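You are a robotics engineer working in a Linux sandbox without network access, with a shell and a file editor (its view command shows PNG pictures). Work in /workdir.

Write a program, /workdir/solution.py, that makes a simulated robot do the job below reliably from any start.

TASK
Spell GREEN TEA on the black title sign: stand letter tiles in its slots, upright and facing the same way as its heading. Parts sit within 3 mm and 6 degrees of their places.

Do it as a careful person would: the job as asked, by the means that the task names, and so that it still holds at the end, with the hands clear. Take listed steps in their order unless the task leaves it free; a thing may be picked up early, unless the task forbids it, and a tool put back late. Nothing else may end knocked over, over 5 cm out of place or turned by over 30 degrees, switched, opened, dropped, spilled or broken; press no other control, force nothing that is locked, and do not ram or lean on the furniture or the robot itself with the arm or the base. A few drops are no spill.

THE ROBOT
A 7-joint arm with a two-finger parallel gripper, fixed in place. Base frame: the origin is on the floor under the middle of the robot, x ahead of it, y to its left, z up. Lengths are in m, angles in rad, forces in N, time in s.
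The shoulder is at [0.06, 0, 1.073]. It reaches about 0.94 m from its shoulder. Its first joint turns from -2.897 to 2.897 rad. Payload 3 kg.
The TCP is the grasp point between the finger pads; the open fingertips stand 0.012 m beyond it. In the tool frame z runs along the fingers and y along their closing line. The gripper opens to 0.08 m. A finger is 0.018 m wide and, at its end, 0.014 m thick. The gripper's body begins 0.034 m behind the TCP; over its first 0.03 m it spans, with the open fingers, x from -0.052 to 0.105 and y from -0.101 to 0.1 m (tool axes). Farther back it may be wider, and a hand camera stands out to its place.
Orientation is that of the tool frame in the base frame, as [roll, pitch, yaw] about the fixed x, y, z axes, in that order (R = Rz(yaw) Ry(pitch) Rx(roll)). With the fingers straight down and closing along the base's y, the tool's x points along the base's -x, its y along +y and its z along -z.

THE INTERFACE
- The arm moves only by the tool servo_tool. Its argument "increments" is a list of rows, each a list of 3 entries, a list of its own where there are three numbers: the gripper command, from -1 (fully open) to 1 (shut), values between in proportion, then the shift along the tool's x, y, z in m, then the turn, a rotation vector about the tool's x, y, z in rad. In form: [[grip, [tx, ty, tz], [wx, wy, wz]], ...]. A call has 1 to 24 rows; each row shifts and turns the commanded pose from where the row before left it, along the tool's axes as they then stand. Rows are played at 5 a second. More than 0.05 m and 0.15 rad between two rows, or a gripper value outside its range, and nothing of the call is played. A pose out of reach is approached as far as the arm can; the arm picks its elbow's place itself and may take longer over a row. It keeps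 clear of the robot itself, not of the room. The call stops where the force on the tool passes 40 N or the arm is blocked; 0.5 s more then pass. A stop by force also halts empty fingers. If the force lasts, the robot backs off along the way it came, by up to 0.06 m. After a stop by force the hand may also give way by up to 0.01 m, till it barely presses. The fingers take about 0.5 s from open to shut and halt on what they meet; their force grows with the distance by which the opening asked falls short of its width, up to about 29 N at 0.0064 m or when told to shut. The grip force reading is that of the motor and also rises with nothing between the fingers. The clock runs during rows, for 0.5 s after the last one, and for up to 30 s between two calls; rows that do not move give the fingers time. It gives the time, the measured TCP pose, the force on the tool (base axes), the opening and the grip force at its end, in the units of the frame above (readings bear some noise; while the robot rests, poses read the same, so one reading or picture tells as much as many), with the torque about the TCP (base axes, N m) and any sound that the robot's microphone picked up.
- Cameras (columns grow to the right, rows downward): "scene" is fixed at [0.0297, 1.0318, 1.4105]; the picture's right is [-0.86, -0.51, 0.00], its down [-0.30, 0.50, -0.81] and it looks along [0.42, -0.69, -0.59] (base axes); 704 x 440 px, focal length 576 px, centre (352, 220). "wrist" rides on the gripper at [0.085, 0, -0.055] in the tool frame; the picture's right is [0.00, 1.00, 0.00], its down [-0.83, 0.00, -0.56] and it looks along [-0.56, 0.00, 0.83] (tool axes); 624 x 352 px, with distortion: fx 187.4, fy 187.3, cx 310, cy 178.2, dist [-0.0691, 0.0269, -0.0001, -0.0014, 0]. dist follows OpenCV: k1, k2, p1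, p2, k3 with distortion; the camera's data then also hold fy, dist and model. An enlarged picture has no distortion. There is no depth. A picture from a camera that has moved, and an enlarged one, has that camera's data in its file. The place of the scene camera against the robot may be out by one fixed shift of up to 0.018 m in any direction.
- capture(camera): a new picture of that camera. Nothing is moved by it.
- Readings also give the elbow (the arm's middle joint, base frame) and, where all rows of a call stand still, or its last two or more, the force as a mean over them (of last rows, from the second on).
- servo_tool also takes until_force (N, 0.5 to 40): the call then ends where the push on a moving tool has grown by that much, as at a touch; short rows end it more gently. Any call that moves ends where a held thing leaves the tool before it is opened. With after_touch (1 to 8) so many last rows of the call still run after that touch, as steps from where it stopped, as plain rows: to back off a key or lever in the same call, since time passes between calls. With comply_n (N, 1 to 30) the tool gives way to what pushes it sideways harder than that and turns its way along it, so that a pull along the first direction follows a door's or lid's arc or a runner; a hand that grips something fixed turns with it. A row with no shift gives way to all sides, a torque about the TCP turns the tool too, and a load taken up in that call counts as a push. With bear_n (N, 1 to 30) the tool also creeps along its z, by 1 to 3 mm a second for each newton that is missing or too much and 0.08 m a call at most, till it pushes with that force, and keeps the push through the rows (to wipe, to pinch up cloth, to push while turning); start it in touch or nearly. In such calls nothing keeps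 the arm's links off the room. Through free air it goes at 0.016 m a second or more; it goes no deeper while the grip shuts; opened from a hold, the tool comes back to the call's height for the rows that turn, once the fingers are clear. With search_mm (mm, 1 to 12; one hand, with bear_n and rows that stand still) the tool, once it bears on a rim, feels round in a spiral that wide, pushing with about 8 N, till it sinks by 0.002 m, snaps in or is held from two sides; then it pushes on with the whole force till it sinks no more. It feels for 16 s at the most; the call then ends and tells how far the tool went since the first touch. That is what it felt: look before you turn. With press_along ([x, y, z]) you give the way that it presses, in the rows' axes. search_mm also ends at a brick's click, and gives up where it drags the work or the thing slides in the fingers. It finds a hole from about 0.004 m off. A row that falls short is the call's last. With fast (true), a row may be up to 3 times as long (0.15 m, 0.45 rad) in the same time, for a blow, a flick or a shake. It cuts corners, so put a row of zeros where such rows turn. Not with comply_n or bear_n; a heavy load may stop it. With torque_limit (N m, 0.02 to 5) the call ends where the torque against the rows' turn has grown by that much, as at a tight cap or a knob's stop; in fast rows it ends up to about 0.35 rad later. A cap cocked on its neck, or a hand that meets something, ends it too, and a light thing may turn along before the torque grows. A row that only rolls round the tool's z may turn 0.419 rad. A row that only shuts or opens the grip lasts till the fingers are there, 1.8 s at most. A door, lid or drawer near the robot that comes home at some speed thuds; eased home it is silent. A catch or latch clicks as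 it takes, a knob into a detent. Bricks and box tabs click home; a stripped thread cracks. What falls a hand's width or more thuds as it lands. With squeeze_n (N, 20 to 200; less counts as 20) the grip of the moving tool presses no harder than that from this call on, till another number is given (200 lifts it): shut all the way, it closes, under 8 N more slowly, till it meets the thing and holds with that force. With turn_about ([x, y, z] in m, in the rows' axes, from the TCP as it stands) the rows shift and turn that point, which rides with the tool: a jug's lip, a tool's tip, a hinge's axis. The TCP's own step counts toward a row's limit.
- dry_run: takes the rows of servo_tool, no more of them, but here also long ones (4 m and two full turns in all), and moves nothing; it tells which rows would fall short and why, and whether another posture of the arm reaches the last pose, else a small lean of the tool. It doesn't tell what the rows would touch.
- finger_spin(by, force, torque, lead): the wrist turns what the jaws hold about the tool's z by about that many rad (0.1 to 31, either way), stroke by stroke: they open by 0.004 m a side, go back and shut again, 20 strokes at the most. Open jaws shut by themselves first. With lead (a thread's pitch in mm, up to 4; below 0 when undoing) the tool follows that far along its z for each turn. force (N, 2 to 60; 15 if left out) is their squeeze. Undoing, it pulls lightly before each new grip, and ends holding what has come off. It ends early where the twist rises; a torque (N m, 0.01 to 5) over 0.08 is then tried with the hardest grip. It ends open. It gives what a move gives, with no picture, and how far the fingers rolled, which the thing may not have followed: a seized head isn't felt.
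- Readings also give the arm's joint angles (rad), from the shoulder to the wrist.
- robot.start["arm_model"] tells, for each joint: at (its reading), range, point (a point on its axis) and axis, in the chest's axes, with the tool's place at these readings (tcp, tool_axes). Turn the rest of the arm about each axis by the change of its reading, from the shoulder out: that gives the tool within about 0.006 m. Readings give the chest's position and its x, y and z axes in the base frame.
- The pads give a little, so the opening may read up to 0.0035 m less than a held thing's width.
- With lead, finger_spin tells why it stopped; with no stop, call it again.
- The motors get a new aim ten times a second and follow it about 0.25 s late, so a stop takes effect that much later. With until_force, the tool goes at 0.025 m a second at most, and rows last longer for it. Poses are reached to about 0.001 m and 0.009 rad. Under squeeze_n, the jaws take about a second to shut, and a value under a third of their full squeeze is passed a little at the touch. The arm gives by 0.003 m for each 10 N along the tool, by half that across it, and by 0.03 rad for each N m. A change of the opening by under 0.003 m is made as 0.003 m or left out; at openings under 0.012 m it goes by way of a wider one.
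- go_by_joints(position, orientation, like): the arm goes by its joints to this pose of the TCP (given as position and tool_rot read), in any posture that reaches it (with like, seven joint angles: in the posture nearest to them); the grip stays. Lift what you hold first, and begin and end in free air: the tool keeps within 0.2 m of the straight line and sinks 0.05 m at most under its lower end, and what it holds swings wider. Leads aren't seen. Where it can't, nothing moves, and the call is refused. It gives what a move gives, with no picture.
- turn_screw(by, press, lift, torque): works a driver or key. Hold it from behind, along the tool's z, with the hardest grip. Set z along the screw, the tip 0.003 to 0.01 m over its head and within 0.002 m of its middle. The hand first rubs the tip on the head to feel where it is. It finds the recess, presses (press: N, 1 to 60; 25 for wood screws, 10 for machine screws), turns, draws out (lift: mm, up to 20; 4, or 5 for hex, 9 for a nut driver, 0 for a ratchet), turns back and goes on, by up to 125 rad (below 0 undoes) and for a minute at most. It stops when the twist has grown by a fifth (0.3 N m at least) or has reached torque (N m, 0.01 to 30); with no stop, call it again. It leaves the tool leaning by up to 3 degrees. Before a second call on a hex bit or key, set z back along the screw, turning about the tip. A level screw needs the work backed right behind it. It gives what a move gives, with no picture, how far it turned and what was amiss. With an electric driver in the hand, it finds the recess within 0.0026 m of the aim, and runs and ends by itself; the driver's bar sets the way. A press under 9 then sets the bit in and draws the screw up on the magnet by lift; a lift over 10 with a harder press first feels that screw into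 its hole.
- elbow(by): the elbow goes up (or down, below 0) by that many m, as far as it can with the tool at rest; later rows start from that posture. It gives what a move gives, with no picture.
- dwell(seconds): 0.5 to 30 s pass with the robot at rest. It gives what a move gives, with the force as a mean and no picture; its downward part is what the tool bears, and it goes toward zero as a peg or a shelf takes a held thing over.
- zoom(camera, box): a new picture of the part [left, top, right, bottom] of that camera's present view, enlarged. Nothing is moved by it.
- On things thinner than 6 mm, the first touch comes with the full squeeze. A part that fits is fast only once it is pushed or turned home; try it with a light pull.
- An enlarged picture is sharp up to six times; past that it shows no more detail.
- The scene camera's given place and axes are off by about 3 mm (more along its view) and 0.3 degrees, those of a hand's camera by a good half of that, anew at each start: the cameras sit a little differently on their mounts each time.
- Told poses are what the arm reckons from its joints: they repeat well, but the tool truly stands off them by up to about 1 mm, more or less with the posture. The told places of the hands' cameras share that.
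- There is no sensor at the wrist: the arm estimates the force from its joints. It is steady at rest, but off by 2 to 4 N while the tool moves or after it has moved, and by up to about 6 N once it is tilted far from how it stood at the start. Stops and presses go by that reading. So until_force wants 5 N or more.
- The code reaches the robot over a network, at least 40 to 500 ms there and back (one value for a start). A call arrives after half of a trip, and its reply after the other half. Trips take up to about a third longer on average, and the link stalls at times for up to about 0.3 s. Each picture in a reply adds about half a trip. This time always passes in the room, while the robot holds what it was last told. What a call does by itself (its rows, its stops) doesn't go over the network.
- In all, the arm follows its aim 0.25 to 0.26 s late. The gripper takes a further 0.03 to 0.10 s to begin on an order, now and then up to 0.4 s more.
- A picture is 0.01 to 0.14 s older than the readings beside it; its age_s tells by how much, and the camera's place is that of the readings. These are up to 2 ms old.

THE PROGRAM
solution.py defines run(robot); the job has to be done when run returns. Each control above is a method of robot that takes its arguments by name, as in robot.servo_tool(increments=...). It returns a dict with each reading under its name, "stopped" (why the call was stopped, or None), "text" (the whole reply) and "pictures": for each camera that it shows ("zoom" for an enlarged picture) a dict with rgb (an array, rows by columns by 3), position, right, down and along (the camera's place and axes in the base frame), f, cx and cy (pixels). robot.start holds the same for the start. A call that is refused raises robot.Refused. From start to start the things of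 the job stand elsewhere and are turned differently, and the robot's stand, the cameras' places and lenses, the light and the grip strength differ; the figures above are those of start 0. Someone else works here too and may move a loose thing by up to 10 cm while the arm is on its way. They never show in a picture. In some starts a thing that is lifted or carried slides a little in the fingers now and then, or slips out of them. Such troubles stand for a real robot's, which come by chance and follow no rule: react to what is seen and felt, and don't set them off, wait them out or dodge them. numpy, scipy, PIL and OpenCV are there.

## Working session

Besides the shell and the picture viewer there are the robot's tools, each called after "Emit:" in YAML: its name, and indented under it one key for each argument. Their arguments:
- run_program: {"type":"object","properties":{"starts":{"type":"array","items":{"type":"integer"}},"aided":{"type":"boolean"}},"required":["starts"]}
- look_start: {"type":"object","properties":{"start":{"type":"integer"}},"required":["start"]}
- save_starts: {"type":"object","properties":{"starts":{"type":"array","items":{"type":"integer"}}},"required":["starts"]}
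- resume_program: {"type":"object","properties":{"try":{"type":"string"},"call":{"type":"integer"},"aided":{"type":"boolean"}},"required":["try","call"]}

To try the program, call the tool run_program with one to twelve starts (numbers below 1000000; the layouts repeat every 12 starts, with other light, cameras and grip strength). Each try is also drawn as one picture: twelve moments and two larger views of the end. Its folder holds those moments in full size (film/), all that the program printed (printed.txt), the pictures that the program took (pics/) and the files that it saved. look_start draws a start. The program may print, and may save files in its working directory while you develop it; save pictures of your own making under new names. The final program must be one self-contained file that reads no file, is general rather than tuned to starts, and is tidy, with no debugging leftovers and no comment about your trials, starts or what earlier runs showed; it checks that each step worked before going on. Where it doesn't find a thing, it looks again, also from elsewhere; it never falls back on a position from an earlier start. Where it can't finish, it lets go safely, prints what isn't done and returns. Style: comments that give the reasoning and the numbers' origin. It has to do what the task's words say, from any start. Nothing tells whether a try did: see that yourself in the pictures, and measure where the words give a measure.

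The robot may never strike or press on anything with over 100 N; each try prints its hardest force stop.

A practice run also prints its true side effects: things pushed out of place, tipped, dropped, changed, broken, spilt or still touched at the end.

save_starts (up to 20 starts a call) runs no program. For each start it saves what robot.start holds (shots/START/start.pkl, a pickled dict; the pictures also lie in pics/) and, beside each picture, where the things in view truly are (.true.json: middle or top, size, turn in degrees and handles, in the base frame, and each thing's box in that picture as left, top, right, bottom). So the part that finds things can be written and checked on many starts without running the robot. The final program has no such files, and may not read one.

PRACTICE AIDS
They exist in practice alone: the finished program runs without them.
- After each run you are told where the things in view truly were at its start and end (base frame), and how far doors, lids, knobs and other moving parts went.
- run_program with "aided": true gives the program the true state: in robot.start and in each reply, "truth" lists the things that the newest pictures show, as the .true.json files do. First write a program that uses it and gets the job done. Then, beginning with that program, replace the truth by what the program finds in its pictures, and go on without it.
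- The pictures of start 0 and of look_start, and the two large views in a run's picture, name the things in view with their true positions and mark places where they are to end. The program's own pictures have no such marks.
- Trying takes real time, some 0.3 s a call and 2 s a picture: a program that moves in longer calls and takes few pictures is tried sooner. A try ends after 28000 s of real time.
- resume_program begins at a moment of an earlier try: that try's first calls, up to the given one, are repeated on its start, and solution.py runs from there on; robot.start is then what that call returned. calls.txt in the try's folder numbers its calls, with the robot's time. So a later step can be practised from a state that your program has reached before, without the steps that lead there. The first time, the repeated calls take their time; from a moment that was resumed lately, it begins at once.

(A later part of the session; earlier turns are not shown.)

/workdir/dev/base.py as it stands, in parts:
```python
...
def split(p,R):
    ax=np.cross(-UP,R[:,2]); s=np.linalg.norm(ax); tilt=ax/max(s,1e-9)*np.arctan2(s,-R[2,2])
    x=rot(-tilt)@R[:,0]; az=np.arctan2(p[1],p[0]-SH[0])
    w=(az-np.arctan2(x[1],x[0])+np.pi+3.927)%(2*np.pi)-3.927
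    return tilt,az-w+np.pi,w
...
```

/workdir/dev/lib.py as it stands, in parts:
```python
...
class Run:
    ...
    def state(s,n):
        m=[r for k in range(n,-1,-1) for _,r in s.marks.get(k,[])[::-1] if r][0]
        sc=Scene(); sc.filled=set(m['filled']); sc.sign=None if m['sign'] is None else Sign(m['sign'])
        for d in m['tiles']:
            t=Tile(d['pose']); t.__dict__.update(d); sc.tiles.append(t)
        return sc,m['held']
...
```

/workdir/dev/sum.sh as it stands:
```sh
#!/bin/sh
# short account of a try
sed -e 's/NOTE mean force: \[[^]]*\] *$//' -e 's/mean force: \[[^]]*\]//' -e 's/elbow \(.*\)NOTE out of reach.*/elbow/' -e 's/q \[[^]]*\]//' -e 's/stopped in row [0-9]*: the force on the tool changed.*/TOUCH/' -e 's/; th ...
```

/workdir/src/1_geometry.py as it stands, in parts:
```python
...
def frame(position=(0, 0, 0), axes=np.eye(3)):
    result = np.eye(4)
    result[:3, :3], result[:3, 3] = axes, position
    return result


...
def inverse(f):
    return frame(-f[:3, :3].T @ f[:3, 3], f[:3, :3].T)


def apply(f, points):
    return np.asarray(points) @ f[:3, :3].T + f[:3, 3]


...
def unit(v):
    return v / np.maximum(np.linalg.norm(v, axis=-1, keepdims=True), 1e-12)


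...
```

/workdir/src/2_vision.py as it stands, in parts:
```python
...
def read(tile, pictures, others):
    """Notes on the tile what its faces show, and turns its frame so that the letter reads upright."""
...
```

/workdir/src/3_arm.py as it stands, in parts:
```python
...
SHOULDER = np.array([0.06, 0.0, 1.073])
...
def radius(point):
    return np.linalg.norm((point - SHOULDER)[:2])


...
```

Emit:
run_program:
  starts: [48,49,50,51,52,53,54,55,56,57,58,59]

```text
start 48: the program ran to its end; ended at 573 s after 355 calls; force stops 0; side effects: none; picture: runs/021_start48/film.png
truly, at the start (base frame, m): title sign middle [0.586, 0.528, 0.818], turned -79.0 degrees; letter g tile middle [0.816, 0.279, 0.829], turned 126.0 degrees; letter r tile middle [0.353, 0.69, 0.836], turned -51.0 degrees; letter e tile middle [0.294, 0.642, 0.836], turned -51.0 degrees; letter e tile middle [0.383, 0.653, 0.836], turned -51.0 degrees; letter n tile middle [0.74, 0.194, 0.836], turned -48.0 degrees; letter t tile middle [0.265, 0.678, 0.836], turned -51.0 degrees; letter e tile middle [0.734, 0.314, 0.836], turned -48.0 degrees; letter a tile middle [0.721, 0.152, 0.829], turned 124.0 degrees; letter m tile middle [0.324, 0.605, 0.836], turned -51.0 degrees; oak letter rack middle [0.324, 0.666, 0.808], turned -51.0 degrees; letter s tile middle [0.324, 0.726, 0.836], turned -51.0 degrees
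truly, at the end (base frame, m): title sign middle [0.589, 0.529, 0.818], turned -79.0 degrees; letter g tile middle [0.558, 0.683, 0.851], turned -78.0 degrees; letter r tile middle [0.566, 0.642, 0.851], turned -79.0 degrees; letter e tile middle [0.575, 0.601, 0.851], turned -78.0 degrees; letter e tile middle [0.612, 0.417, 0.851], turned -79.0 degrees; letter n tile middle [0.592, 0.519, 0.851], turned -79.0 degrees; letter t tile middle [0.604, 0.458, 0.851], turned -78.0 degrees; letter e tile middle [0.583, 0.56, 0.851], turned -79.0 degrees; letter a tile middle [0.62, 0.376, 0.851], turned -79.0 degrees; letter k tile middle [0.71, 0.229, 0.836], turned -48.0 degrees; walnut letter rack middle [0.739, 0.255, 0.808], turned -48.0 degrees; letter l tile middle [0.766, 0.28, 0.836], turned -48.0 degrees
Looking again: no tile for the empty slots was found or can be taken.
GREEN TEA stands on the sign.
clock 573 cpu 74 calls 473

start 49: the program ran to its end; ended at 508 s after 275 calls; force stops 0; side effects: none; picture: runs/021_start49/film.png
truly, at the start (base frame, m): title sign middle [0.576, 0.485, 0.818], turned 98.0 degrees; letter g tile middle [0.771, 0.242, 0.829], turned -19.0 degrees; letter r tile middle [0.288, 0.697, 0.836], turned -42.0 degrees; letter e tile middle [0.237, 0.641, 0.836], turned -42.0 degrees; letter e tile middle [0.323, 0.666, 0.836], turned -42.0 degrees; letter n tile middle [0.716, 0.142, 0.836], turned -32.0 degrees; letter t tile middle [0.202, 0.673, 0.836], turned -42.0 degrees; letter e tile middle [0.713, 0.278, 0.829], turned -32.0 degrees; letter a tile middle [0.637, 0.192, 0.836], turned -32.0 degrees; letter m tile middle [0.272, 0.609, 0.836], turned -42.0 degrees; oak letter rack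 middle [0.262, 0.669, 0.808], turned -42.0 degrees; letter s tile middle [0.253, 0.729, 0.836], turned -42.0 degrees
truly, at the end (base frame, m): title sign middle [0.577, 0.486, 0.818], turned 98.0 degrees; letter g tile middle [0.6, 0.331, 0.851], turned 99.0 degrees; letter r tile middle [0.594, 0.373, 0.851], turned 98.0 degrees; letter e tile middle [0.561, 0.599, 0.851], turned 98.0 degrees; letter e tile middle [0.588, 0.413, 0.851], turned 98.0 degrees; letter n tile middle [0.576, 0.496, 0.851], turned 99.0 degrees; letter t tile middle [0.567, 0.558, 0.851], turned 98.0 degrees; letter e tile middle [0.582, 0.455, 0.851], turned 98.0 degrees; letter a tile middle [0.555, 0.641, 0.851], turned 98.0 degrees; letter m tile middle [0.272, 0.609, 0.836], turned -42.0 degrees; oak letter rack middle [0.262, 0.669, 0.808], turned -42.0 degrees
GREEN TEA stands on the sign.
clock 508 cpu 21 calls 357

start 50: the program ran to its end; ended at 459 s after 293 calls; force stops 0; side effects: none; picture: runs/021_start50/film.png
truly, at the start (base frame, m): title sign middle [0.711, 0.447, 0.818], turned -122.0 degrees; letter g tile middle [0.863, 0.283, 0.836], turned -43.0 degrees; letter r tile middle [0.392, 0.715, 0.836], turned -66.0 degrees; letter e tile middle [0.322, 0.683, 0.836], turned -66.0 degrees; letter e tile middle [0.411, 0.672, 0.836], turned -66.0 degrees; letter n tile middle [0.812, 0.227, 0.836], turned -43.0 degrees; letter t tile middle [0.303, 0.726, 0.836], turned -66.0 degrees; letter e tile middle [0.794, 0.347, 0.836], turned -43.0 degrees; letter a tile middle [0.743, 0.291, 0.836], turned -43.0 degrees
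truly, at the end (base frame, m): title sign middle [0.716, 0.447, 0.818], turned -126.0 degrees; letter g tile middle [0.809, 0.575, 0.851], turned -126.0 degrees; letter r tile middle [0.784, 0.54, 0.851], turned -126.0 degrees; letter e tile middle [0.759, 0.506, 0.851], turned -126.0 degrees; letter e tile middle [0.735, 0.472, 0.851], turned -125.0 degrees; letter n tile middle [0.71, 0.438, 0.851], turned -126.0 degrees; letter t tile middle [0.674, 0.388, 0.851], turned -126.0 degrees; letter e tile middle [0.649, 0.354, 0.851], turned -126.0 degrees; letter a tile middle [0.624, 0.32, 0.851], turned -126.0 degrees; letter k tile middle [0.777, 0.259, 0.836], turned -43.0 degrees
GREEN TEA stands on the sign.
clock 459 cpu 23 calls 385

start 51: the program ran to its end; ended at 474 s after 313 calls; force stops 0; side effects: none; picture: runs/021_start51/film.png
truly, at the start (base frame, m): title sign middle [0.554, 0.555, 0.818], turned 77.0 degrees; letter g tile middle [0.787, 0.291, 0.836], turned -36.0 degrees; letter r tile middle [0.363, 0.701, 0.836], turned -54.0 degrees; letter e tile middle [0.302, 0.656, 0.836], turned -54.0 degrees; letter e tile middle [0.391, 0.663, 0.836], turned -54.0 degrees; letter n tile middle [0.785, 0.094, 0.829], turned -13.0 degrees; letter t tile middle [0.204, 0.673, 0.829], turned 129.0 degrees; letter e tile middle [0.711, 0.346, 0.836], turned -36.0 degrees; letter a tile middle [0.666, 0.284, 0.836], turned -36.0 degrees
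truly, at the end (base frame, m): title sign middle [0.55, 0.553, 0.818], turned 77.0 degrees; letter g tile middle [0.515, 0.4, 0.851], turned 77.0 degrees; letter r tile middle [0.524, 0.441, 0.851], turned 77.0 degrees; letter e tile middle [0.577, 0.666, 0.851], turned 77.0 degrees; letter e tile middle [0.533, 0.482, 0.851], turned 77.0 degrees; letter n tile middle [0.553, 0.565, 0.851], turned 77.0 degrees; letter t tile middle [0.567, 0.625, 0.851], turned 77.0 degrees; letter e tile middle [0.543, 0.523, 0.851], turned 77.0 degrees; letter a tile middle [0.586, 0.707, 0.851], turned 77.0 degrees; letter m tile middle [0.328, 0.617, 0.836], turned -53.0 degrees; oak letter rack middle [0.33, 0.677, 0.808], turned -53.0 degrees
Looking again: the tile slipped out of the fingers.
GREEN TEA stands on the sign.
clock 474 cpu 26 calls 403

start 52: the program ran to its end; ended at 390 s after 255 calls; force stops 0; side effects: none; picture: runs/021_start52/film.png
truly, at the start (base frame, m): title sign middle [0.602, 0.549, 0.818], turned -74.0 degrees; letter g tile middle [0.79, 0.233, 0.836], turned -41.0 degrees; letter r tile middle [0.29, 0.705, 0.836], turned -54.0 degrees; letter e tile middle [0.229, 0.659, 0.836], turned -54.0 degrees; letter e tile middle [0.318, 0.667, 0.836], turned -54.0 degrees; letter n tile middle [0.741, 0.175, 0.836], turned -41.0 degrees; letter t tile middle [0.201, 0.697, 0.836], turned -54.0 degrees; letter e tile middle [0.719, 0.294, 0.836], turned -41.0 degrees; letter a tile middle [0.669, 0.236, 0.836], turned -41.0 degrees; letter m tile middle [0.257, 0.622, 0.836], turned -54.0 degrees; oak letter rack middle [0.26, 0.682, 0.808], turned -54.0 degrees
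truly, at the end (base frame, m): title sign middle [0.6, 0.548, 0.818], turned -74.0 degrees; letter g tile middle [0.555, 0.699, 0.851], turned -74.0 degrees; letter r tile middle [0.567, 0.659, 0.851], turned -74.0 degrees; letter e tile middle [0.579, 0.619, 0.851], turned -74.0 degrees; letter e tile middle [0.591, 0.578, 0.851], turned -74.0 degrees; letter n tile middle [0.602, 0.537, 0.851], turned -74.0 degrees; letter t tile middle [0.62, 0.478, 0.851], turned -74.0 degrees; letter e tile middle [0.631, 0.438, 0.851], turned -74.0 degrees; letter a tile middle [0.643, 0.397, 0.851], turned -74.0 degrees; letter m tile middle [0.256, 0.621, 0.836], turned -53.0 degrees; oak letter rack middle [0.257, 0.68, 0.808], turned -53.0 degrees
GREEN TEA stands on the sign.
clock 390 cpu 17 calls 337

start 53: the program ran to its end; ended at 808 s after 432 calls; force stops 0; side effects: none; picture: runs/021_start53/film.png
truly, at the start (base frame, m): title sign middle [0.521, 0.442, 0.818], turned 44.0 degrees; letter g tile middle [0.781, 0.064, 0.836], turned -49.0 degrees; letter r tile middle [0.396, 0.501, 0.836], turned -47.0 degrees; letter e tile middle [0.275, 0.467, 0.829], turned 134.0 degrees; letter e tile middle [0.428, 0.467, 0.836], turned -47.0 degrees; letter n tile middle [0.723, 0.014, 0.836], turned -49.0 degrees; letter t tile middle [0.318, 0.422, 0.829], turned -46.0 degrees; letter e tile middle [0.819, 0.122, 0.829], turned -78.0 degrees; letter a tile middle [0.662, 0.085, 0.836], turned -49.0 degrees; letter m tile middle [0.372, 0.415, 0.836], turned -47.0 degrees; letter s tile middle [0.364, 0.536, 0.836], turned -47.0 degrees; oak letter rack middle [0.368, 0.476, 0.808], turned -47.0 degrees; bottle cap middle [0.39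, 0.692, 0.916], turned -35.0 degrees; bitters bottle middle [0.39, 0.692, 0.865], turned -35.0 degrees; bottle cap middle [0.612, 0.733, 1.112], turned -57.0 degrees; green liqueur bottle middle [0.612, 0.733, 0.967], turned -57.0 degrees
truly, at the end (base frame, m): title sign middle [0.522, 0.436, 0.818], turned 44.0 degrees; letter g tile middle [0.409, 0.326, 0.851], turned 43.0 degrees; letter r tile middle [0.44, 0.356, 0.851], turned 44.0 degrees; letter e tile middle [0.47, 0.386, 0.851], turned 44.0 degrees; letter e tile middle [0.604, 0.517, 0.851], turned 44.0 degrees; letter n tile middle [0.53, 0.444, 0.851], turned 44.0 degrees; letter t tile middle [0.575, 0.487, 0.851], turned 44.0 degrees; letter e tile middle [0.5, 0.414, 0.851], turned 44.0 degrees; letter a tile middle [0.634, 0.546, 0.851], turned 44.0 degrees; letter m tile middle [0.373, 0.416, 0.836], turned -47.0 degrees; letter s tile middle [0.366, 0.537, 0.836], turned -48.0 degrees; oak letter rack middle [0.37, 0.477, 0.808], turned -48.0 degrees; bottle cap middle [0.39, 0.692, 0.916], turned -35.0 degrees; bitters bottle middle [0.39, 0.692, 0.865], turned -35.0 degrees
Looking again: the tile slipped out of the fingers.
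Looking again: the tile slipped out of the fingers.
Looking again: a tile is not where it was.
Looking again: the tile slipped out of the fingers.
Looking again: the tile slipped out of the fingers.
GREEN TEA stands on the sign.
clock 808 cpu 71 calls 551

start 54: the program ran to its end; ended at 364 s after 239 calls; force stops 0; side effects: none; picture: runs/021_start54/film.png
truly, at the start (base frame, m): title sign middle [0.509, 0.467, 0.818], turned -34.0 degrees; letter g tile middle [0.738, 0.193, 0.836], turned -21.0 degrees; letter r tile middle [0.257, 0.673, 0.836], turned -35.0 degrees; letter e tile middle [0.214, 0.61, 0.836], turned -35.0 degrees; letter e tile middle [0.296, 0.646, 0.836], turned -35.0 degrees; letter n tile middle [0.711, 0.122, 0.836], turned -21.0 degrees; letter t tile middle [0.134, 0.62, 0.829], turned 147.0 degrees; letter e tile middle [0.65, 0.227, 0.836], turned -21.0 degrees; letter a tile middle [0.623, 0.156, 0.836], turned -21.0 degrees; letter m tile middle [0.253, 0.583, 0.836], turned -35.0 degrees; oak letter rack middle [0.236, 0.641, 0.808], turned -35.0 degrees; letter s tile middle [0.219, 0.699, 0.836], turned -35.0 degrees; bottle cap middle [0.284, 0.798, 0.916], turned -35.0 degrees; bitters bottle middle [0.284, 0.798, 0.865], turned -35.0 degrees
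truly, at the end (base frame, m): title sign middle [0.509, 0.467, 0.818], turned -35.0 degrees; letter g tile middle [0.38, 0.556, 0.851], turned -34.0 degrees; letter r tile middle [0.415, 0.532, 0.851], turned -35.0 degrees; letter e tile middle [0.604, 0.402, 0.851], turned -35.0 degrees; letter e tile middle [0.45, 0.508, 0.851], turned -35.0 degrees; letter n tile middle [0.519, 0.461, 0.851], turned -36.0 degrees; letter t tile middle [0.57, 0.426, 0.851], turned -34.0 degrees; letter e tile middle [0.484, 0.484, 0.851], turned -34.0 degrees; letter a tile middle [0.639, 0.378, 0.851], turned -34.0 degrees; letter k tile middle [0.668, 0.142, 0.836], turned -18.0 degrees; letter l tile middle [0.693, 0.214, 0.836], turned -18.0 degrees; walnut letter rack middle [0.681, 0.179, 0.808], turned -18.0 degrees
GREEN TEA stands on the sign.
clock 364 cpu 14 calls 309

start 55: the program ran to its end; ended at 644 s after 354 calls; force stops 0; side effects: none; picture: runs/021_start55/film.png
truly, at the start (base frame, m): title sign middle [0.504, 0.534, 0.818], turned -159.0 degrees; letter g tile middle [0.77, 0.249, 0.829], turned 129.0 degrees; letter r tile middle [0.153, 0.648, 0.829], turned -83.0 degrees; letter e tile middle [0.24, 0.621, 0.836], turned -67.0 degrees; letter e tile middle [0.328, 0.607, 0.836], turned -67.0 degrees; letter n tile middle [0.706, 0.152, 0.836], turned -45.0 degrees; letter t tile middle [0.222, 0.664, 0.836], turned -67.0 degrees; letter e tile middle [0.717, 0.3, 0.829], turned 140.0 degrees; letter a tile middle [0.593, 0.323, 0.829], turned 148.0 degrees; letter m tile middle [0.258, 0.578, 0.836], turned -67.0 degrees; letter k tile middle [0.673, 0.185, 0.836], turned -45.0 degrees; letter l tile middle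 [0.727, 0.239, 0.836], turned -45.0 degrees; walnut letter rack middle [0.7, 0.212, 0.808], turned -45.0 degrees
truly, at the end (base frame, m): title sign middle [0.502, 0.537, 0.818], turned -163.0 degrees; letter g tile middle [0.651, 0.584, 0.851], turned -163.0 degrees; letter r tile middle [0.612, 0.571, 0.851], turned -163.0 degrees; letter e tile middle [0.572, 0.559, 0.851], turned -162.0 degrees; letter e tile middle [0.532, 0.546, 0.851], turned -162.0 degrees; letter n tile middle [0.491, 0.533, 0.851], turned -163.0 degrees; letter t tile middle [0.433, 0.516, 0.851], turned -163.0 degrees; letter e tile middle [0.392, 0.502, 0.851], turned -163.0 degrees; letter a tile middle [0.352, 0.49, 0.851], turned -162.0 degrees; letter k tile middle [0.673, 0.185, 0.836], turned -45.0 degrees; letter l tile middle [0.727, 0.239, 0.836], turned -45.0 degrees; walnut letter rack middle [0.7, 0.212, 0.808], turned -45.0 degrees; letter m tile middle [0.26, 0.578, 0.836], turned -67.0 degrees
Looking again: the tile slipped out of the fingers.
GREEN TEA stands on the sign.
clock 644 cpu 45 calls 460

start 56: the program ran to its end; ended at 481 s after 313 calls; force stops 0; side effects: none; picture: runs/021_start56/film.png
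truly, at the start (base frame, m): title sign middle [0.637, 0.481, 0.818], turned -179.0 degrees; letter g tile middle [0.893, 0.164, 0.836], turned -59.0 degrees; letter r tile middle [0.396, 0.634, 0.836], turned -42.0 degrees; letter e tile middle [0.344, 0.578, 0.836], turned -42.0 degrees; letter e tile middle [0.43, 0.602, 0.836], turned -43.0 degrees; letter n tile middle [0.848, 0.09, 0.829], turned -148.0 degrees; letter t tile middle [0.26, 0.604, 0.829], turned -72.0 degrees; letter e tile middle [0.845, 0.244, 0.836], turned -59.0 degrees; letter a tile middle [0.729, 0.217, 0.829], turned -68.0 degrees; letter k tile middle [0.804, 0.165, 0.836], turned -59.0 degrees
truly, at the end (base frame, m): title sign middle [0.635, 0.481, 0.818], turned -179.0 degrees; letter g tile middle [0.793, 0.483, 0.851], turned -179.0 degrees; letter r tile middle [0.751, 0.483, 0.851], turned -180.0 degrees; letter e tile middle [0.709, 0.483, 0.851], turned -179.0 degrees; letter e tile middle [0.666, 0.482, 0.851], turned -179.0 degrees; letter n tile middle [0.625, 0.481, 0.851], turned -179.0 degrees; letter t tile middle [0.562, 0.48, 0.851], turned -179.0 degrees; letter e tile middle [0.521, 0.479, 0.851], turned -179.0 degrees; letter a tile middle [0.479, 0.479, 0.851], turned -179.0 degrees; letter k tile middle [0.767, 0.17, 0.836], turned -59.0 degrees; letter m tile middle [0.379, 0.546, 0.836], turned -42.0 degrees
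GREEN TEA stands on the sign.
clock 481 cpu 25 calls 408

start 57: the program ran to its end; ended at 469 s after 294 calls; force stops 0; side effects: none; picture: runs/021_start57/film.png
truly, at the start (base frame, m): title sign middle [0.477, 0.626, 0.818], turned 53.0 degrees; letter g tile middle [0.787, 0.262, 0.836], turned -65.0 degrees; letter r tile middle [0.303, 0.757, 0.836], turned -28.0 degrees; letter e tile middle [0.267, 0.69, 0.836], turned -28.0 degrees; letter e tile middle [0.344, 0.735, 0.836], turned -28.0 degrees; letter n tile middle [0.718, 0.23, 0.836], turned -65.0 degrees; letter t tile middle [0.225, 0.713, 0.836], turned -28.0 degrees; letter e tile middle [0.747, 0.347, 0.836], turned -65.0 degrees; letter a tile middle [0.678, 0.315, 0.836], turned -65.0 degrees
truly, at the end (base frame, m): title sign middle [0.475, 0.627, 0.818], turned 53.0 degrees; letter g tile middle [0.38, 0.501, 0.851], turned 53.0 degrees; letter r tile middle [0.405, 0.535, 0.851], turned 53.0 degrees; letter e tile middle [0.544, 0.719, 0.851], turned 53.0 degrees; letter e tile middle [0.43, 0.568, 0.851], turned 53.0 degrees; letter n tile middle [0.481, 0.636, 0.851], turned 54.0 degrees; letter t tile middle [0.519, 0.686, 0.851], turned 53.0 degrees; letter e tile middle [0.456, 0.602, 0.851], turned 53.0 degrees; letter a tile middle [0.568, 0.753, 0.851], turned 53.0 degrees; letter m tile middle [0.308, 0.668, 0.836], turned -28.0 degrees; oak letter rack middle [0.285, 0.724, 0.808], turned -28.0 degrees
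truly, parts that move: middle toy truck wheel turns from 0 (shut) to 360 (open) degrees: -0 at the start, -0 to -0 on the way, -0 at the end
GREEN TEA stands on the sign.
clock 469 cpu 18 calls 376

start 58: the program ran to its end; ended at 458 s after 290 calls; force stops 0; side effects: none; picture: runs/021_start58/film.png
truly, at the start (base frame, m): title sign middle [0.532, 0.483, 0.818], turned -142.0 degrees; letter g tile middle [0.903, 0.117, 0.829], turned 133.0 degrees; letter r tile middle [0.4, 0.608, 0.829], turned -70.0 degrees; letter e tile middle [0.326, 0.512, 0.836], turned -43.0 degrees; letter e tile middle [0.412, 0.535, 0.836], turned -43.0 degrees; letter n tile middle [0.774, 0.039, 0.836], turned -55.0 degrees; letter t tile middle [0.292, 0.544, 0.836], turned -43.0 degrees; letter e tile middle [0.781, 0.159, 0.836], turned -55.0 degrees; letter a tile middle [0.719, 0.115, 0.836], turned -55.0 degrees
truly, at the end (base frame, m): title sign middle [0.532, 0.485, 0.818], turned -143.0 degrees; letter g tile middle [0.657, 0.58, 0.851], turned -143.0 degrees; letter r tile middle [0.624, 0.555, 0.851], turned -142.0 degrees; letter e tile middle [0.59, 0.529, 0.851], turned -143.0 degrees; letter e tile middle [0.557, 0.504, 0.851], turned -143.0 degrees; letter n tile middle [0.523, 0.478, 0.851], turned -143.0 degrees; letter t tile middle [0.474, 0.441, 0.851], turned -143.0 degrees; letter e tile middle [0.44, 0.415, 0.851], turned -143.0 degrees; letter a tile middle [0.407, 0.389, 0.851], turned -142.0 degrees; letter m tile middle [0.36, 0.479, 0.836], turned -42.0 degrees; oak letter rack middle [0.351, 0.538, 0.808], turned -42.0 degrees
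truly, parts that move: middle toy truck wheel turns from 0 (shut) to 360 (open) degrees: -0 at the start, -0 to -0 on the way, -0 at the end
GREEN TEA stands on the sign.
clock 458 cpu 22 calls 376

start 59: the program ran to its end; ended at 469 s after 293 calls; force stops 0; side effects: none; picture: runs/021_start59/film.png
truly, at the start (base frame, m): title sign middle [0.609, 0.467, 0.818], turned -88.0 degrees; letter g tile middle [0.84, 0.113, 0.836], turned -51.0 degrees; letter r tile middle [0.348, 0.568, 0.836], turned -45.0 degrees; letter e tile middle [0.294, 0.514, 0.836], turned -45.0 degrees; letter e tile middle [0.255, 0.613, 0.829], turned -148.0 degrees; letter n tile middle [0.781, 0.065, 0.836], turned -51.0 degrees; letter t tile middle [0.261, 0.547, 0.836], turned -45.0 degrees; letter e tile middle [0.78, 0.185, 0.836], turned -51.0 degrees; letter a tile middle [0.721, 0.137, 0.836], turned -51.0 degrees; letter k tile middle [0.751, 0.101, 0.836], turned -51.0 degrees
truly, at the end (base frame, m): title sign middle [0.609, 0.468, 0.818], turned -88.0 degrees; letter g tile middle [0.604, 0.625, 0.851], turned -88.0 degrees; letter r tile middle [0.605, 0.584, 0.851], turned -88.0 degrees; letter e tile middle [0.606, 0.541, 0.851], turned -89.0 degrees; letter e tile middle [0.611, 0.354, 0.851], turned -89.0 degrees; letter n tile middle [0.609, 0.457, 0.851], turned -89.0 degrees; letter t tile middle [0.61, 0.396, 0.851], turned -88.0 degrees; letter e tile middle [0.607, 0.499, 0.851], turned -89.0 degrees; letter a tile middle [0.613, 0.312, 0.851], turned -88.0 degrees; letter m tile middle [0.323, 0.478, 0.836], turned -47.0 degrees; oak letter rack middle [0.318, 0.539, 0.808], turned -47.0 degrees; letter s tile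 middle [0.314, 0.6, 0.836], turned -47.0 degrees
Looking again: the tile slipped out of the fingers.
GREEN TEA stands on the sign.
clock 469 cpu 32 calls 383
```

```bash
cd /workdir && for s in 50 55; do echo == $s; grep -E '> slide|< locate_sign|DROP|left the tool|> stand_up|! ' runs/021_start$s/trace.txt | cut -c1-110 ; done; echo == 48; sh dev/sum.sh runs/021_start48 150 '|< inspect|> take |work_on False|survey' | head -60
```

```text
== 50
  20.7 < locate_sign  (0.7131 0.4471 0.8154 yaw -122.0 tilt 0.1)set()
  20.7 > slide_sign [49] [0 1 2 3]
  64.5 < locate_sign  (0.6413 0.3920 0.8164 yaw -83.3 tilt 0.1)set()
 232.6 > slide_back
 242.2 < locate_sign  (0.6418 0.3920 0.8160 yaw -83.3 tilt 0.0){0, 1, 2, 3}
 242.2 > slide_sign [15] []
 278.2 < locate_sign  (0.7058 0.4476 0.8162 yaw -116.3 tilt 0.0){0, 1, 2, 3}
 278.2 > slide_sign [(0.7178 0.4459 0.8157 yaw -127.5 tilt 0.0)] []
 306.2 < locate_sign  (0.7175 0.4478 0.8164 yaw -126.0 tilt 0.0){0, 1, 2, 3}
 455.7 < locate_sign  (0.7176 0.4475 0.8179 yaw -126.0 tilt 0.0){0, 1, 2, 3, 4, 5, 6, 7}
== 55
  22.3 < locate_sign  (0.5062 0.5330 0.8177 yaw -159.5 tilt 0.2)set()
  22.3 > slide_sign [145] [0 1]
  77.5 < locate_sign  (0.5690 0.4304 0.8175 yaw -90.6 tilt 0.2)set()
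  77.5 > stand_up Tile[None 0.00 (0.5943 0.3213 0.8294 yaw 147.7 tilt 0.0) up [0. 0. 1.] rim 0.800 sc 0.99]
 186.8 > slide_back
 195.3 < locate_sign  (0.5700 0.4308 0.8183 yaw -91.0 tilt 0.3){0, 1}
 195.3 > slide_sign [26] []
 238.9 < locate_sign  (0.5094 0.5291 0.8181 yaw -156.4 tilt 0.0){0, 1}
 238.9 > slide_sign [(0.5026 0.5379 0.8190 yaw -162.4 tilt 0.5)] []
 268.4 < locate_sign  (0.5044 0.5358 0.8180 yaw -162.6 tilt 0.0){0, 1}
 409.4       #231 17 [0.2675, 0.6417, 0.9511] F [-1.1, -0.3, -0.6] w 0.0 q [1.01, 0.52, 0.28, 1.68, -0.17, 0.9
 409.4 ! measure_sign the tile slipped out of the fingers
 409.4 ! seat the tile slipped out of the fingers
 409.4 ! work_on the tile slipped out of the fingers
 436.8 < locate_sign  (0.5045 0.5359 0.8176 yaw -162.5 tilt 0.2){0, 1, 2, 3, 4}
 436.8 > stand_up Tile[None 0.00 (0.2139 0.6514 0.8230 yaw 101.8 tilt 90.0) up [-0.  1.  0.] rim 0.800 sc 1.00
 461.4 > stand_up Tile[None 0.00 (0.2108 0.6545 0.8230 yaw 102.2 tilt 90.0) up [0. 1. 0.] rim 0.800 sc 1.00]
 640.5 < locate_sign  (0.5043 0.5361 0.8184 yaw -162.6 tilt 0.1){0, 1, 2, 3, 4, 5, 6, 7}
== 48
  20.3 > slide_sign [371] [0 1]
  66.1 < inspect Tile[A 0.92 (0.7212 0.1517 0.8281 yaw 123.9 tilt 0.0) up [-0. -0.  1.] rim 0.800 sc 1.00] 
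  77.1 < inspect Tile[G 0.93 (0.8152 0.2816 0.8281 yaw 126.5 tilt 0.0) up [-0. -0.  1.] rim 0.800 sc 1.00] 
  77.1 > take Tile[G 0.93 (0.8152 0.2816 0.8281 yaw 126.5 tilt 0.0) up [-0. -0.  1.] rim 0.800 sc 1.00] Grip[c 0.86 (0.8235 0.2703 0.8461 yaw 126.5 ti
 122.3 < inspect Tile[R 0.93 (0.3534 0.6924 0.8353 yaw -50.8 tilt 0.0) up [ 0. -0.  1.] rim 0.816 sc 1.00] 
 122.3 > take Tile[R 0.93 (0.3534 0.6924 0.8353 yaw -50.8 tilt 0.0) up [ 0. -0.  1.] rim 0.816 sc 1.00] Grip[c 0.00 (0.3534 0.6924 0.8533 yaw -50.8 ti
 145.9       #92 3 [0.5159, 0.5999, 0.8683] F [-0.3, 0.6, 0.6] w 0.014  stopped in row 3: it sank and bears again, or is held from two sides  | the to
 158.2 > slide_sign [7] []
 190.0 > stand_up Tile[None 0.00 (0.2945 0.6476 0.8540 yaw -18.9 tilt 90.0) up [-1. -0. -0.] rim 0.800 sc 0.98]
 196.7 < inspect Tile[None 0.00 (0.2949 0.6447 0.8353 yaw -50.6 tilt 0.0) up [ 0.  0. -1.] rim 0.816 sc 1.00] 
 200.8 < inspect Tile[E 0.91 (0.2950 0.6445 0.8354 yaw -50.7 tilt 0.0) up [ 0. -0.  1.] rim 0.816 sc 1.00] 
 200.8 < work_on False 
 213.5 < inspect Tile[E 0.93 (0.7344 0.3172 0.8354 yaw -48.3 tilt 0.0) up [0. 0. 1.] rim 0.816 sc 0.98] 
 213.5 > take Tile[E 0.93 (0.7344 0.3172 0.8354 yaw -48.3 tilt 0.0) up [0. 0. 1.] rim 0.816 sc 0.98] Grip[c 0.00 (0.7344 0.3172 0.8534 yaw -48.3 tilt 
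 245.2 < inspect Tile[E 0.91 (0.2951 0.6446 0.8353 yaw -50.4 tilt 0.0) up [ 0. -0.  1.] rim 0.816 sc 1.00] 
 245.2 < work_on False 
 259.0 < inspect Tile[N 0.93 (0.7404 0.1966 0.8355 yaw -48.7 tilt 0.0) up [0. 0. 1.] rim 0.816 sc 1.00] 
 259.0 > take Tile[N 0.93 (0.7404 0.1966 0.8355 yaw -48.7 tilt 0.0) up [0. 0. 1.] rim 0.816 sc 1.00] Grip[c 0.00 (0.7404 0.1966 0.8535 yaw -48.7 tilt 
 291.3 < inspect Tile[E 0.91 (0.2949 0.6444 0.8353 yaw -49.5 tilt 0.0) up [ 0. -0.  1.] rim 0.816 sc 1.00] 
 291.3 < work_on False 
 302.5 < inspect Tile[T 0.99 (0.2651 0.6812 0.8350 yaw -50.7 tilt 0.0) up [-0. -0.  1.] rim 0.816 sc 1.00] 
 302.5 > take Tile[T 0.99 (0.2651 0.6812 0.8350 yaw -50.7 tilt 0.0) up [-0. -0.  1.] rim 0.816 sc 1.00] Grip[c 0.00 (0.2651 0.6812 0.8530 yaw -50.7 ti
 329.9       #206 3 [0.6023, 0.4606, 0.8684] F [-0.2, 0.5, 0.9] w 0.014  stopped in row 3: it sank and bears again, or is held from two sides  | the t
 339.6 < inspect Tile[E 0.91 (0.2950 0.6450 0.8351 yaw -50.6 tilt 0.0) up [-0. -0.  1.] rim 0.816 sc 0.99] 
 339.6 < work_on False 
 349.6 < inspect Tile[E 0.91 (0.2950 0.6446 0.8356 yaw -50.5 tilt 0.0) up [ 0. -0.  1.] rim 0.816 sc 0.99] 
 349.6 < work_on False 
 366.4 < inspect Tile[A 0.92 (0.7214 0.1519 0.8286 yaw 123.9 tilt 0.0) up [-0. -0.  1.] rim 0.800 sc 1.00] 
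 366.4 > take Tile[A 0.92 (0.7214 0.1519 0.8286 yaw 123.9 tilt 0.0) up [-0. -0.  1.] rim 0.800 sc 1.00] Grip[c 0.00 (0.7214 0.1519 0.8466 yaw -56.1 ti
 413.6 < inspect Tile[E 0.91 (0.2949 0.6448 0.8353 yaw -50.5 tilt 0.0) up [ 0. -0.  1.] rim 0.816 sc 0.99] 
 413.6 < work_on False 
 424.2 < inspect Tile[E 0.93 (0.3836 0.6565 0.8357 yaw -50.9 tilt 0.0) up [ 0. -0.  1.] rim 0.816 sc 1.00] 
 424.2 > take Tile[E 0.93 (0.3836 0.6565 0.8357 yaw -50.9 tilt 0.0) up [ 0. -0.  1.] rim 0.816 sc 1.00] Grip[c 0.00 (0.3836 0.6565 0.8537 yaw -50.9 ti
 451.6       #273 3 [0.6105, 0.4207, 0.869] F [-0.4, 1.3, -0.8] w 0.014  stopped in row 3: it sank and bears again, or is held from two sides  | the t
 455.9 > slide_sign [617] [2]
 462.3 < inspect Tile[M 0.82 (0.3251 0.6081 0.8354 yaw -50.0 tilt 0.0) up [ 0. -0.  1.] rim 0.816 sc 1.00] 
 462.3 > slide_sign [617] [2]
 469.0 < inspect Tile[K 0.91 (0.7100 0.2325 0.8352 yaw -47.4 tilt 0.0) up [ 0. -0.  1.] rim 0.816 sc 1.00] 
 469.0 > slide_sign [617] [2]
 475.5 < inspect Tile[S 0.97 (0.3241 0.7297 0.8341 yaw -50.8 tilt 0.0) up [0. 0. 1.] rim 0.816 sc 1.00] 
 475.5 > slide_sign [617] [2]
 482.4 < inspect Tile[L 0.99 (0.7665 0.2833 0.8354 yaw -46.9 tilt 0.0) up [ 0. -0.  1.] rim 0.816 sc 1.00] 
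 482.4 > slide_sign [617] [2]
 489.3 < inspect Tile[None 0.00 (0.2950 0.6447 0.8353 yaw -50.3 tilt 0.0) up [ 0.  0. -1.] rim 0.816 sc 0.99] 
 489.3 > slide_sign [617] [2]
 489.3 < work_on False 
 489.3 > survey
 533.5 < inspect Tile[E 0.93 (0.2952 0.6448 0.8355 yaw -50.6 tilt 0.0) up [ 0. -0.  1.] rim 0.816 sc 1.00] 
 533.5 > take Tile[E 0.93 (0.2952 0.6448 0.8355 yaw -50.6 tilt 0.0) up [ 0. -0.  1.] rim 0.816 sc 1.00] Grip[c 0.18 (0.2952 0.6448 0.8535 yaw -50.6 ti
 557.6       #344 3 [0.5734, 0.6033, 0.869] F [0.2, 0.8, 0.9] w 0.014  stopped in row 3: it sank and bears again, or is held from two sides  | the too
```

```bash
cd /workdir && sh dev/sum.sh runs/021_start53 170 '|> take ' | head -50; echo; grep -h 'went since' runs/021_*/trace.txt | sed 's/.*first touch://' | tr '\n' ' '; echo; grep -c 'changed by as much' runs/021_*/trace.txt | tr '\n' ' '
```

```text
  22.4 > slide_sign [520] [7]
  81.8 > take Tile[A 0.91 (0.6644 0.0864 0.8373 yaw -49.8 tilt 0.0) up [ 0. -0.  1.] rim 0.816 sc 1.00] Grip[c 0.00 (0.6644 0.0864 0.8553 yaw 130.2 tilt 0.0) open 0.034 s
  94.5       #52 17 [0.6646, 0.3859, 0.9532] F [-1.2, -0.7, -0.7] w 0.0  stopped in row 12: the held thing left the tool heard: thud
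 144.9 > take Tile[A 0.91 (0.6636 0.3299 0.8305 yaw 4.7 tilt 0.0) up [-0.  0.  1.] rim 0.800 sc 1.00] Grip[c 0.00 (0.6636 0.3299 0.8485 yaw -175.3 tilt 0.0) open 0.034 sp
 187.9 > slide_sign [(0.5221 0.4398 0.8188 yaw 43.5 tilt 0.0) (0.5213 0.4334 0.8191 yaw 43.5 tilt 0.0) (0.5205 0.4269 0.8194 yaw 43.4 tilt 0.0)] []
 237.8 > take Tile[E 0.93 (0.8180 0.1230 0.8301 yaw -78.3 tilt 0.0) up [-0. -0.  1.] rim 0.800 sc 1.00] Grip[c 0.00 (0.8180 0.1230 0.8481 yaw 101.7 tilt 0.0) open 0.034 s
 257.3       #140 22 [0.6505, 0.4638, 0.9556] F [0.1, -2.0, 0.1] w 0.0  stopped in row 19: the held thing left the tool heard: thud
 287.7 > stand_up Tile[None 0.00 (0.5940 0.7073 0.8229 yaw -35.4 tilt 57.7) up [-0.02  0.84  0.53] rim 0.800 sc 0.76]
 303.1 ! inspect a tile is not where it was
 347.9 > take Tile[E 0.93 (0.4299 0.4674 0.8374 yaw -47.2 tilt 0.0) up [-0. -0.  1.] rim 0.816 sc 1.00] Grip[c 0.00 (0.4299 0.4674 0.8554 yaw 132.8 tilt 0.0) open 0.034 s
 386.0 > take Tile[T 0.99 (0.3197 0.4221 0.8305 yaw -46.2 tilt 0.0) up [ 0. -0.  1.] rim 0.800 sc 1.00] Grip[c 0.00 (0.3197 0.4221 0.8485 yaw -46.2 tilt 0.0) open 0.034 s
 436.1 > take Tile[N 0.93 (0.7257 0.0151 0.8370 yaw -50.0 tilt 0.0) up [ 0. -0.  1.] rim 0.816 sc 1.00] Grip[c 0.00 (0.7257 0.0151 0.8550 yaw -50.0 tilt 0.0) open 0.034 s
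 454.1       #242 18 [0.6118, 0.2932, 0.9526] F [-1.4, -0.6, -0.6] w 0.0  stopped in row 13: the held thing left the tool; the commanded pose is now the measured one 
 512.5 > take Tile[N 0.93 (0.6302 0.2442 0.8306 yaw 4.2 tilt 0.0) up [-0.  0.  1.] rim 0.800 sc 1.00] Grip[c 0.00 (0.6302 0.2442 0.8486 yaw -175.8 tilt 0.0) open 0.034 sp
 558.2 > take Tile[E 0.93 (0.6691 0.4269 0.8304 yaw 23.5 tilt 0.0) up [-0.  0.  1.] rim 0.800 sc 1.00] Grip[c 0.66 (0.6691 0.4269 0.8514 yaw -156.5 tilt 10.3) open 0.034 
 575.2       #307 9 [0.6687, 0.4271, 0.9391] F [-1.4, 1.2, -1.1] w 0.0  stopped in row 3: the held thing left the tool; the commanded pose is now the measured one 
 618.8 > take Tile[E 0.92 (0.6714 0.4256 0.8305 yaw 22.7 tilt 0.0) up [-0.  0.  1.] rim 0.800 sc 1.00] Grip[c 0.36 (0.6714 0.4256 0.8485 yaw -157.3 tilt 10.3) open 0.034 
 665.2 > take Tile[E 0.93 (0.2740 0.4659 0.8305 yaw 133.7 tilt 0.0) up [ 0. -0.  1.] rim 0.800 sc 1.00] Grip[c 0.00 (0.2740 0.4659 0.8485 yaw -46.3 tilt 0.0) open 0.034 s
 704.5 > take Tile[R 0.95 (0.3985 0.5019 0.8374 yaw -48.3 tilt 0.0) up [ 0. -0.  1.] rim 0.816 sc 1.00] Grip[c 0.00 (0.3985 0.5019 0.8554 yaw 131.7 tilt 0.0) open 0.034 s
 741.8 > take Tile[G 0.89 (0.7802 0.0637 0.8374 yaw -50.4 tilt 0.0) up [-0.  0.  1.] rim 0.816 sc 1.00] Grip[c 0.00 (0.7802 0.0637 0.8554 yaw -50.4 tilt 0.0) open 0.034 s

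 [-0.0015, -0.0007, -0.0126]  [-0.0027, -0.0021, -0.0139]  [-0.002, -0.0045, -0.0139]  [-0.0019, -0.0006, -0.0127]  [-0.0012, -0.0011, -0.0134]  [-0.0011, 0.0005, -0.013]  [0.0014, -0.0036, -0.0138]  [-0.0026, -0.0034, 0.0002]  [0.0004, -0.0027, -0.0136]  [-0.0023, -0.0052, -0.0005]  [-0.0016, -0.0019, -0.0129]  [-0.0015, -0.0015, -0.013]  [-0.0014, -0.001, -0.0129]  [-0.0013, -0.0013, -0.013]  [-0.0024, -0.0011, -0.014]  [-0.0021, -0.0015, -0.0134]  [-0.0021, -0.0023, -0.0138]  [-0.0014, -0.0019, -0.0137]  [-0.001, 0.0002, -0.0123]  [-0.0056, -0.0056, -0.0001]  [0.0, -0.0012, -0.0127] 
runs/021_start48/trace.txt:10 runs/021_start49/trace.txt:4 runs/021_start50/trace.txt:4 runs/021_start51/trace.txt:6 runs/021_start52/trace.txt:2 runs/021_start53/trace.txt:3 runs/021_start54/trace.txt:6 runs/021_start55/trace.txt:5 runs/021_start56/trace.txt:2 runs/021_start57/trace.txt:6 runs/021_start58/trace.txt:3 runs/021_start59/trace.txt:2 
```

```bash
cd /workdir && grep -h -B3 -E 'first touch: \[[^]]*, -?0\.000[0-9]\]' runs/021_*/trace.txt | sed 's/q \[[^]]*\]//; s/; the commanded[^N]*//; s/stopped in row/st/; s/the force on the tool changed by as much as was asked/TOUCH/' | cut -c1-230; python - <<'EOF'
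exec(open('/workdir/dev/lib.py').read())
# where does the tile really go in, against where it was aimed?
rows=[]
for name in sorted(os.listdir('runs')):
    if name[:3] not in ('020','021'): continue
    r=Run(name); L=open(r.dir+'/trace.txt').read().split('\n'); out=[]
    for i,l in enumerate(L):
        m=re.search(r'> lower_into (\d)',l)
        if not m: continue
        ns=[]
        for k in L[i+1:]:
            if 'lower_into' in k: break
            mm=re.search(r'#(\d+) ',k)
            if mm: ns.append(int(mm.group(1)))
        sc,held=r.state(ns[0]-1)
        if held is None: continue
        seat=sc.sign.seat(int(m.group(1)))
        def err(n):
            rep=r.calls[n][2]; pose=frame(rep['position'],Rotation.from_euler('xyz',rep['tool_rot']).as_matrix())
            return 1000*(apply(inverse(seat),apply(pose@held,(0,0,-0.029)))+(0,0,0.029))
        g=[n for n in ns if 'until_force' in r.calls[n][1]]
        if len(g)<3: continue
        hit=err(g[2])[2]>3
        rad=apply(frame(axes=seat[:3,:3].T),unit((seat[:3,3]-SHOULDER)*(1,1,0)))
        rows.append((hit,*err(g[1])[:2],*err(ns[-1])[:2],err(g[1])[:2]@rad[:2],err(ns[-1])[:2]@rad[:2],radius(seat[:3,3])))
R=np.array(rows,float); print(len(R),R[:,0].sum())
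for h in (0,1): print('hit',h,'mean',R[R[:,0]==h,1:].mean(0),'sd',R[R[:,0]==h,1:].std(0))
EOF
```

```text
 330.8       #222 3 [0.5448, 0.5253, 0.8831] F [-0.9, -0.1, -0.5] w 0.0141   
 332.7       #223 10 [0.545, 0.5253, 0.8799] F [-1.2, -2.7, 0.5] w 0.0141  st 6: TOUCH
 334.9       #224 8 [0.5447, 0.5245, 0.8701] F [-1.3, -5.4, 1.9] w 0.0141   NOTE mean force: [-2.44, -5.47, 6.3]
 340.6       #225 3 [0.542, 0.5212, 0.8669] F [0.1, 0.2, 0.2] w 0.0141  st 3: it sank and bears again, or is held from two sidesNOTE mean force: [0.39, -1.66, 7.18] | the tool went since the first touch: [-0.0026, -0.0034, 0.0002]
--
 764.7       #417 3 [0.4117, 0.331, 0.8877] F [-1.7, -1.4, -0.6] w 0.014   
 766.8       #418 10 [0.411, 0.3309, 0.8837] F [-0.8, -0.9, 1.6] w 0.014  st 6: TOUCH
 769.2       #419 8 [0.4107, 0.3307, 0.879] F [-1.1, 0.3, 0.4] w 0.014   NOTE mean force: [-2.98, -2.22, 7.76]
 787.0       #420 3 [0.4086, 0.3255, 0.8703] F [7.2, 3.6, 5.8] w 0.014   NOTE mean force: [-1.54, -0.43, 7.5] | the tool went since the first touch: [-0.0023, -0.0052, -0.0005]
--
 180.1       #120 3 [0.449, 0.5982, 0.8835] F [-0.1, 0.1, 0.6] w 0.0141   
 181.9       #121 10 [0.4495, 0.598, 0.8804] F [0.5, -2.1, 2.2] w 0.0141  st 6: TOUCH
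 184.1       #122 8 [0.4501, 0.5975, 0.872] F [2.6, -0.9, 0.7] w 0.0141   NOTE mean force: [0.64, -5.0, 8.41]
 195.5       #123 3 [0.4447, 0.5919, 0.867] F [5.3, -8.0, 10.8] w 0.0141   NOTE mean force: [1.82, 0.34, 7.58] | the tool went since the first touch: [-0.0056, -0.0056, -0.0001]
195 58.0
hit 0 mean [ 0.03  0.03 -0.08  0.08  0.01  0.3   0.7 ] sd [0.39 0.33 0.76 0.54 0.37 0.51 0.07]
hit 1 mean [ 0.01  0.12 -0.5  -0.27  0.12 -1.28  0.7 ] sd [0.37 0.48 2.15 1.43 0.35 1.75 0.07]
```

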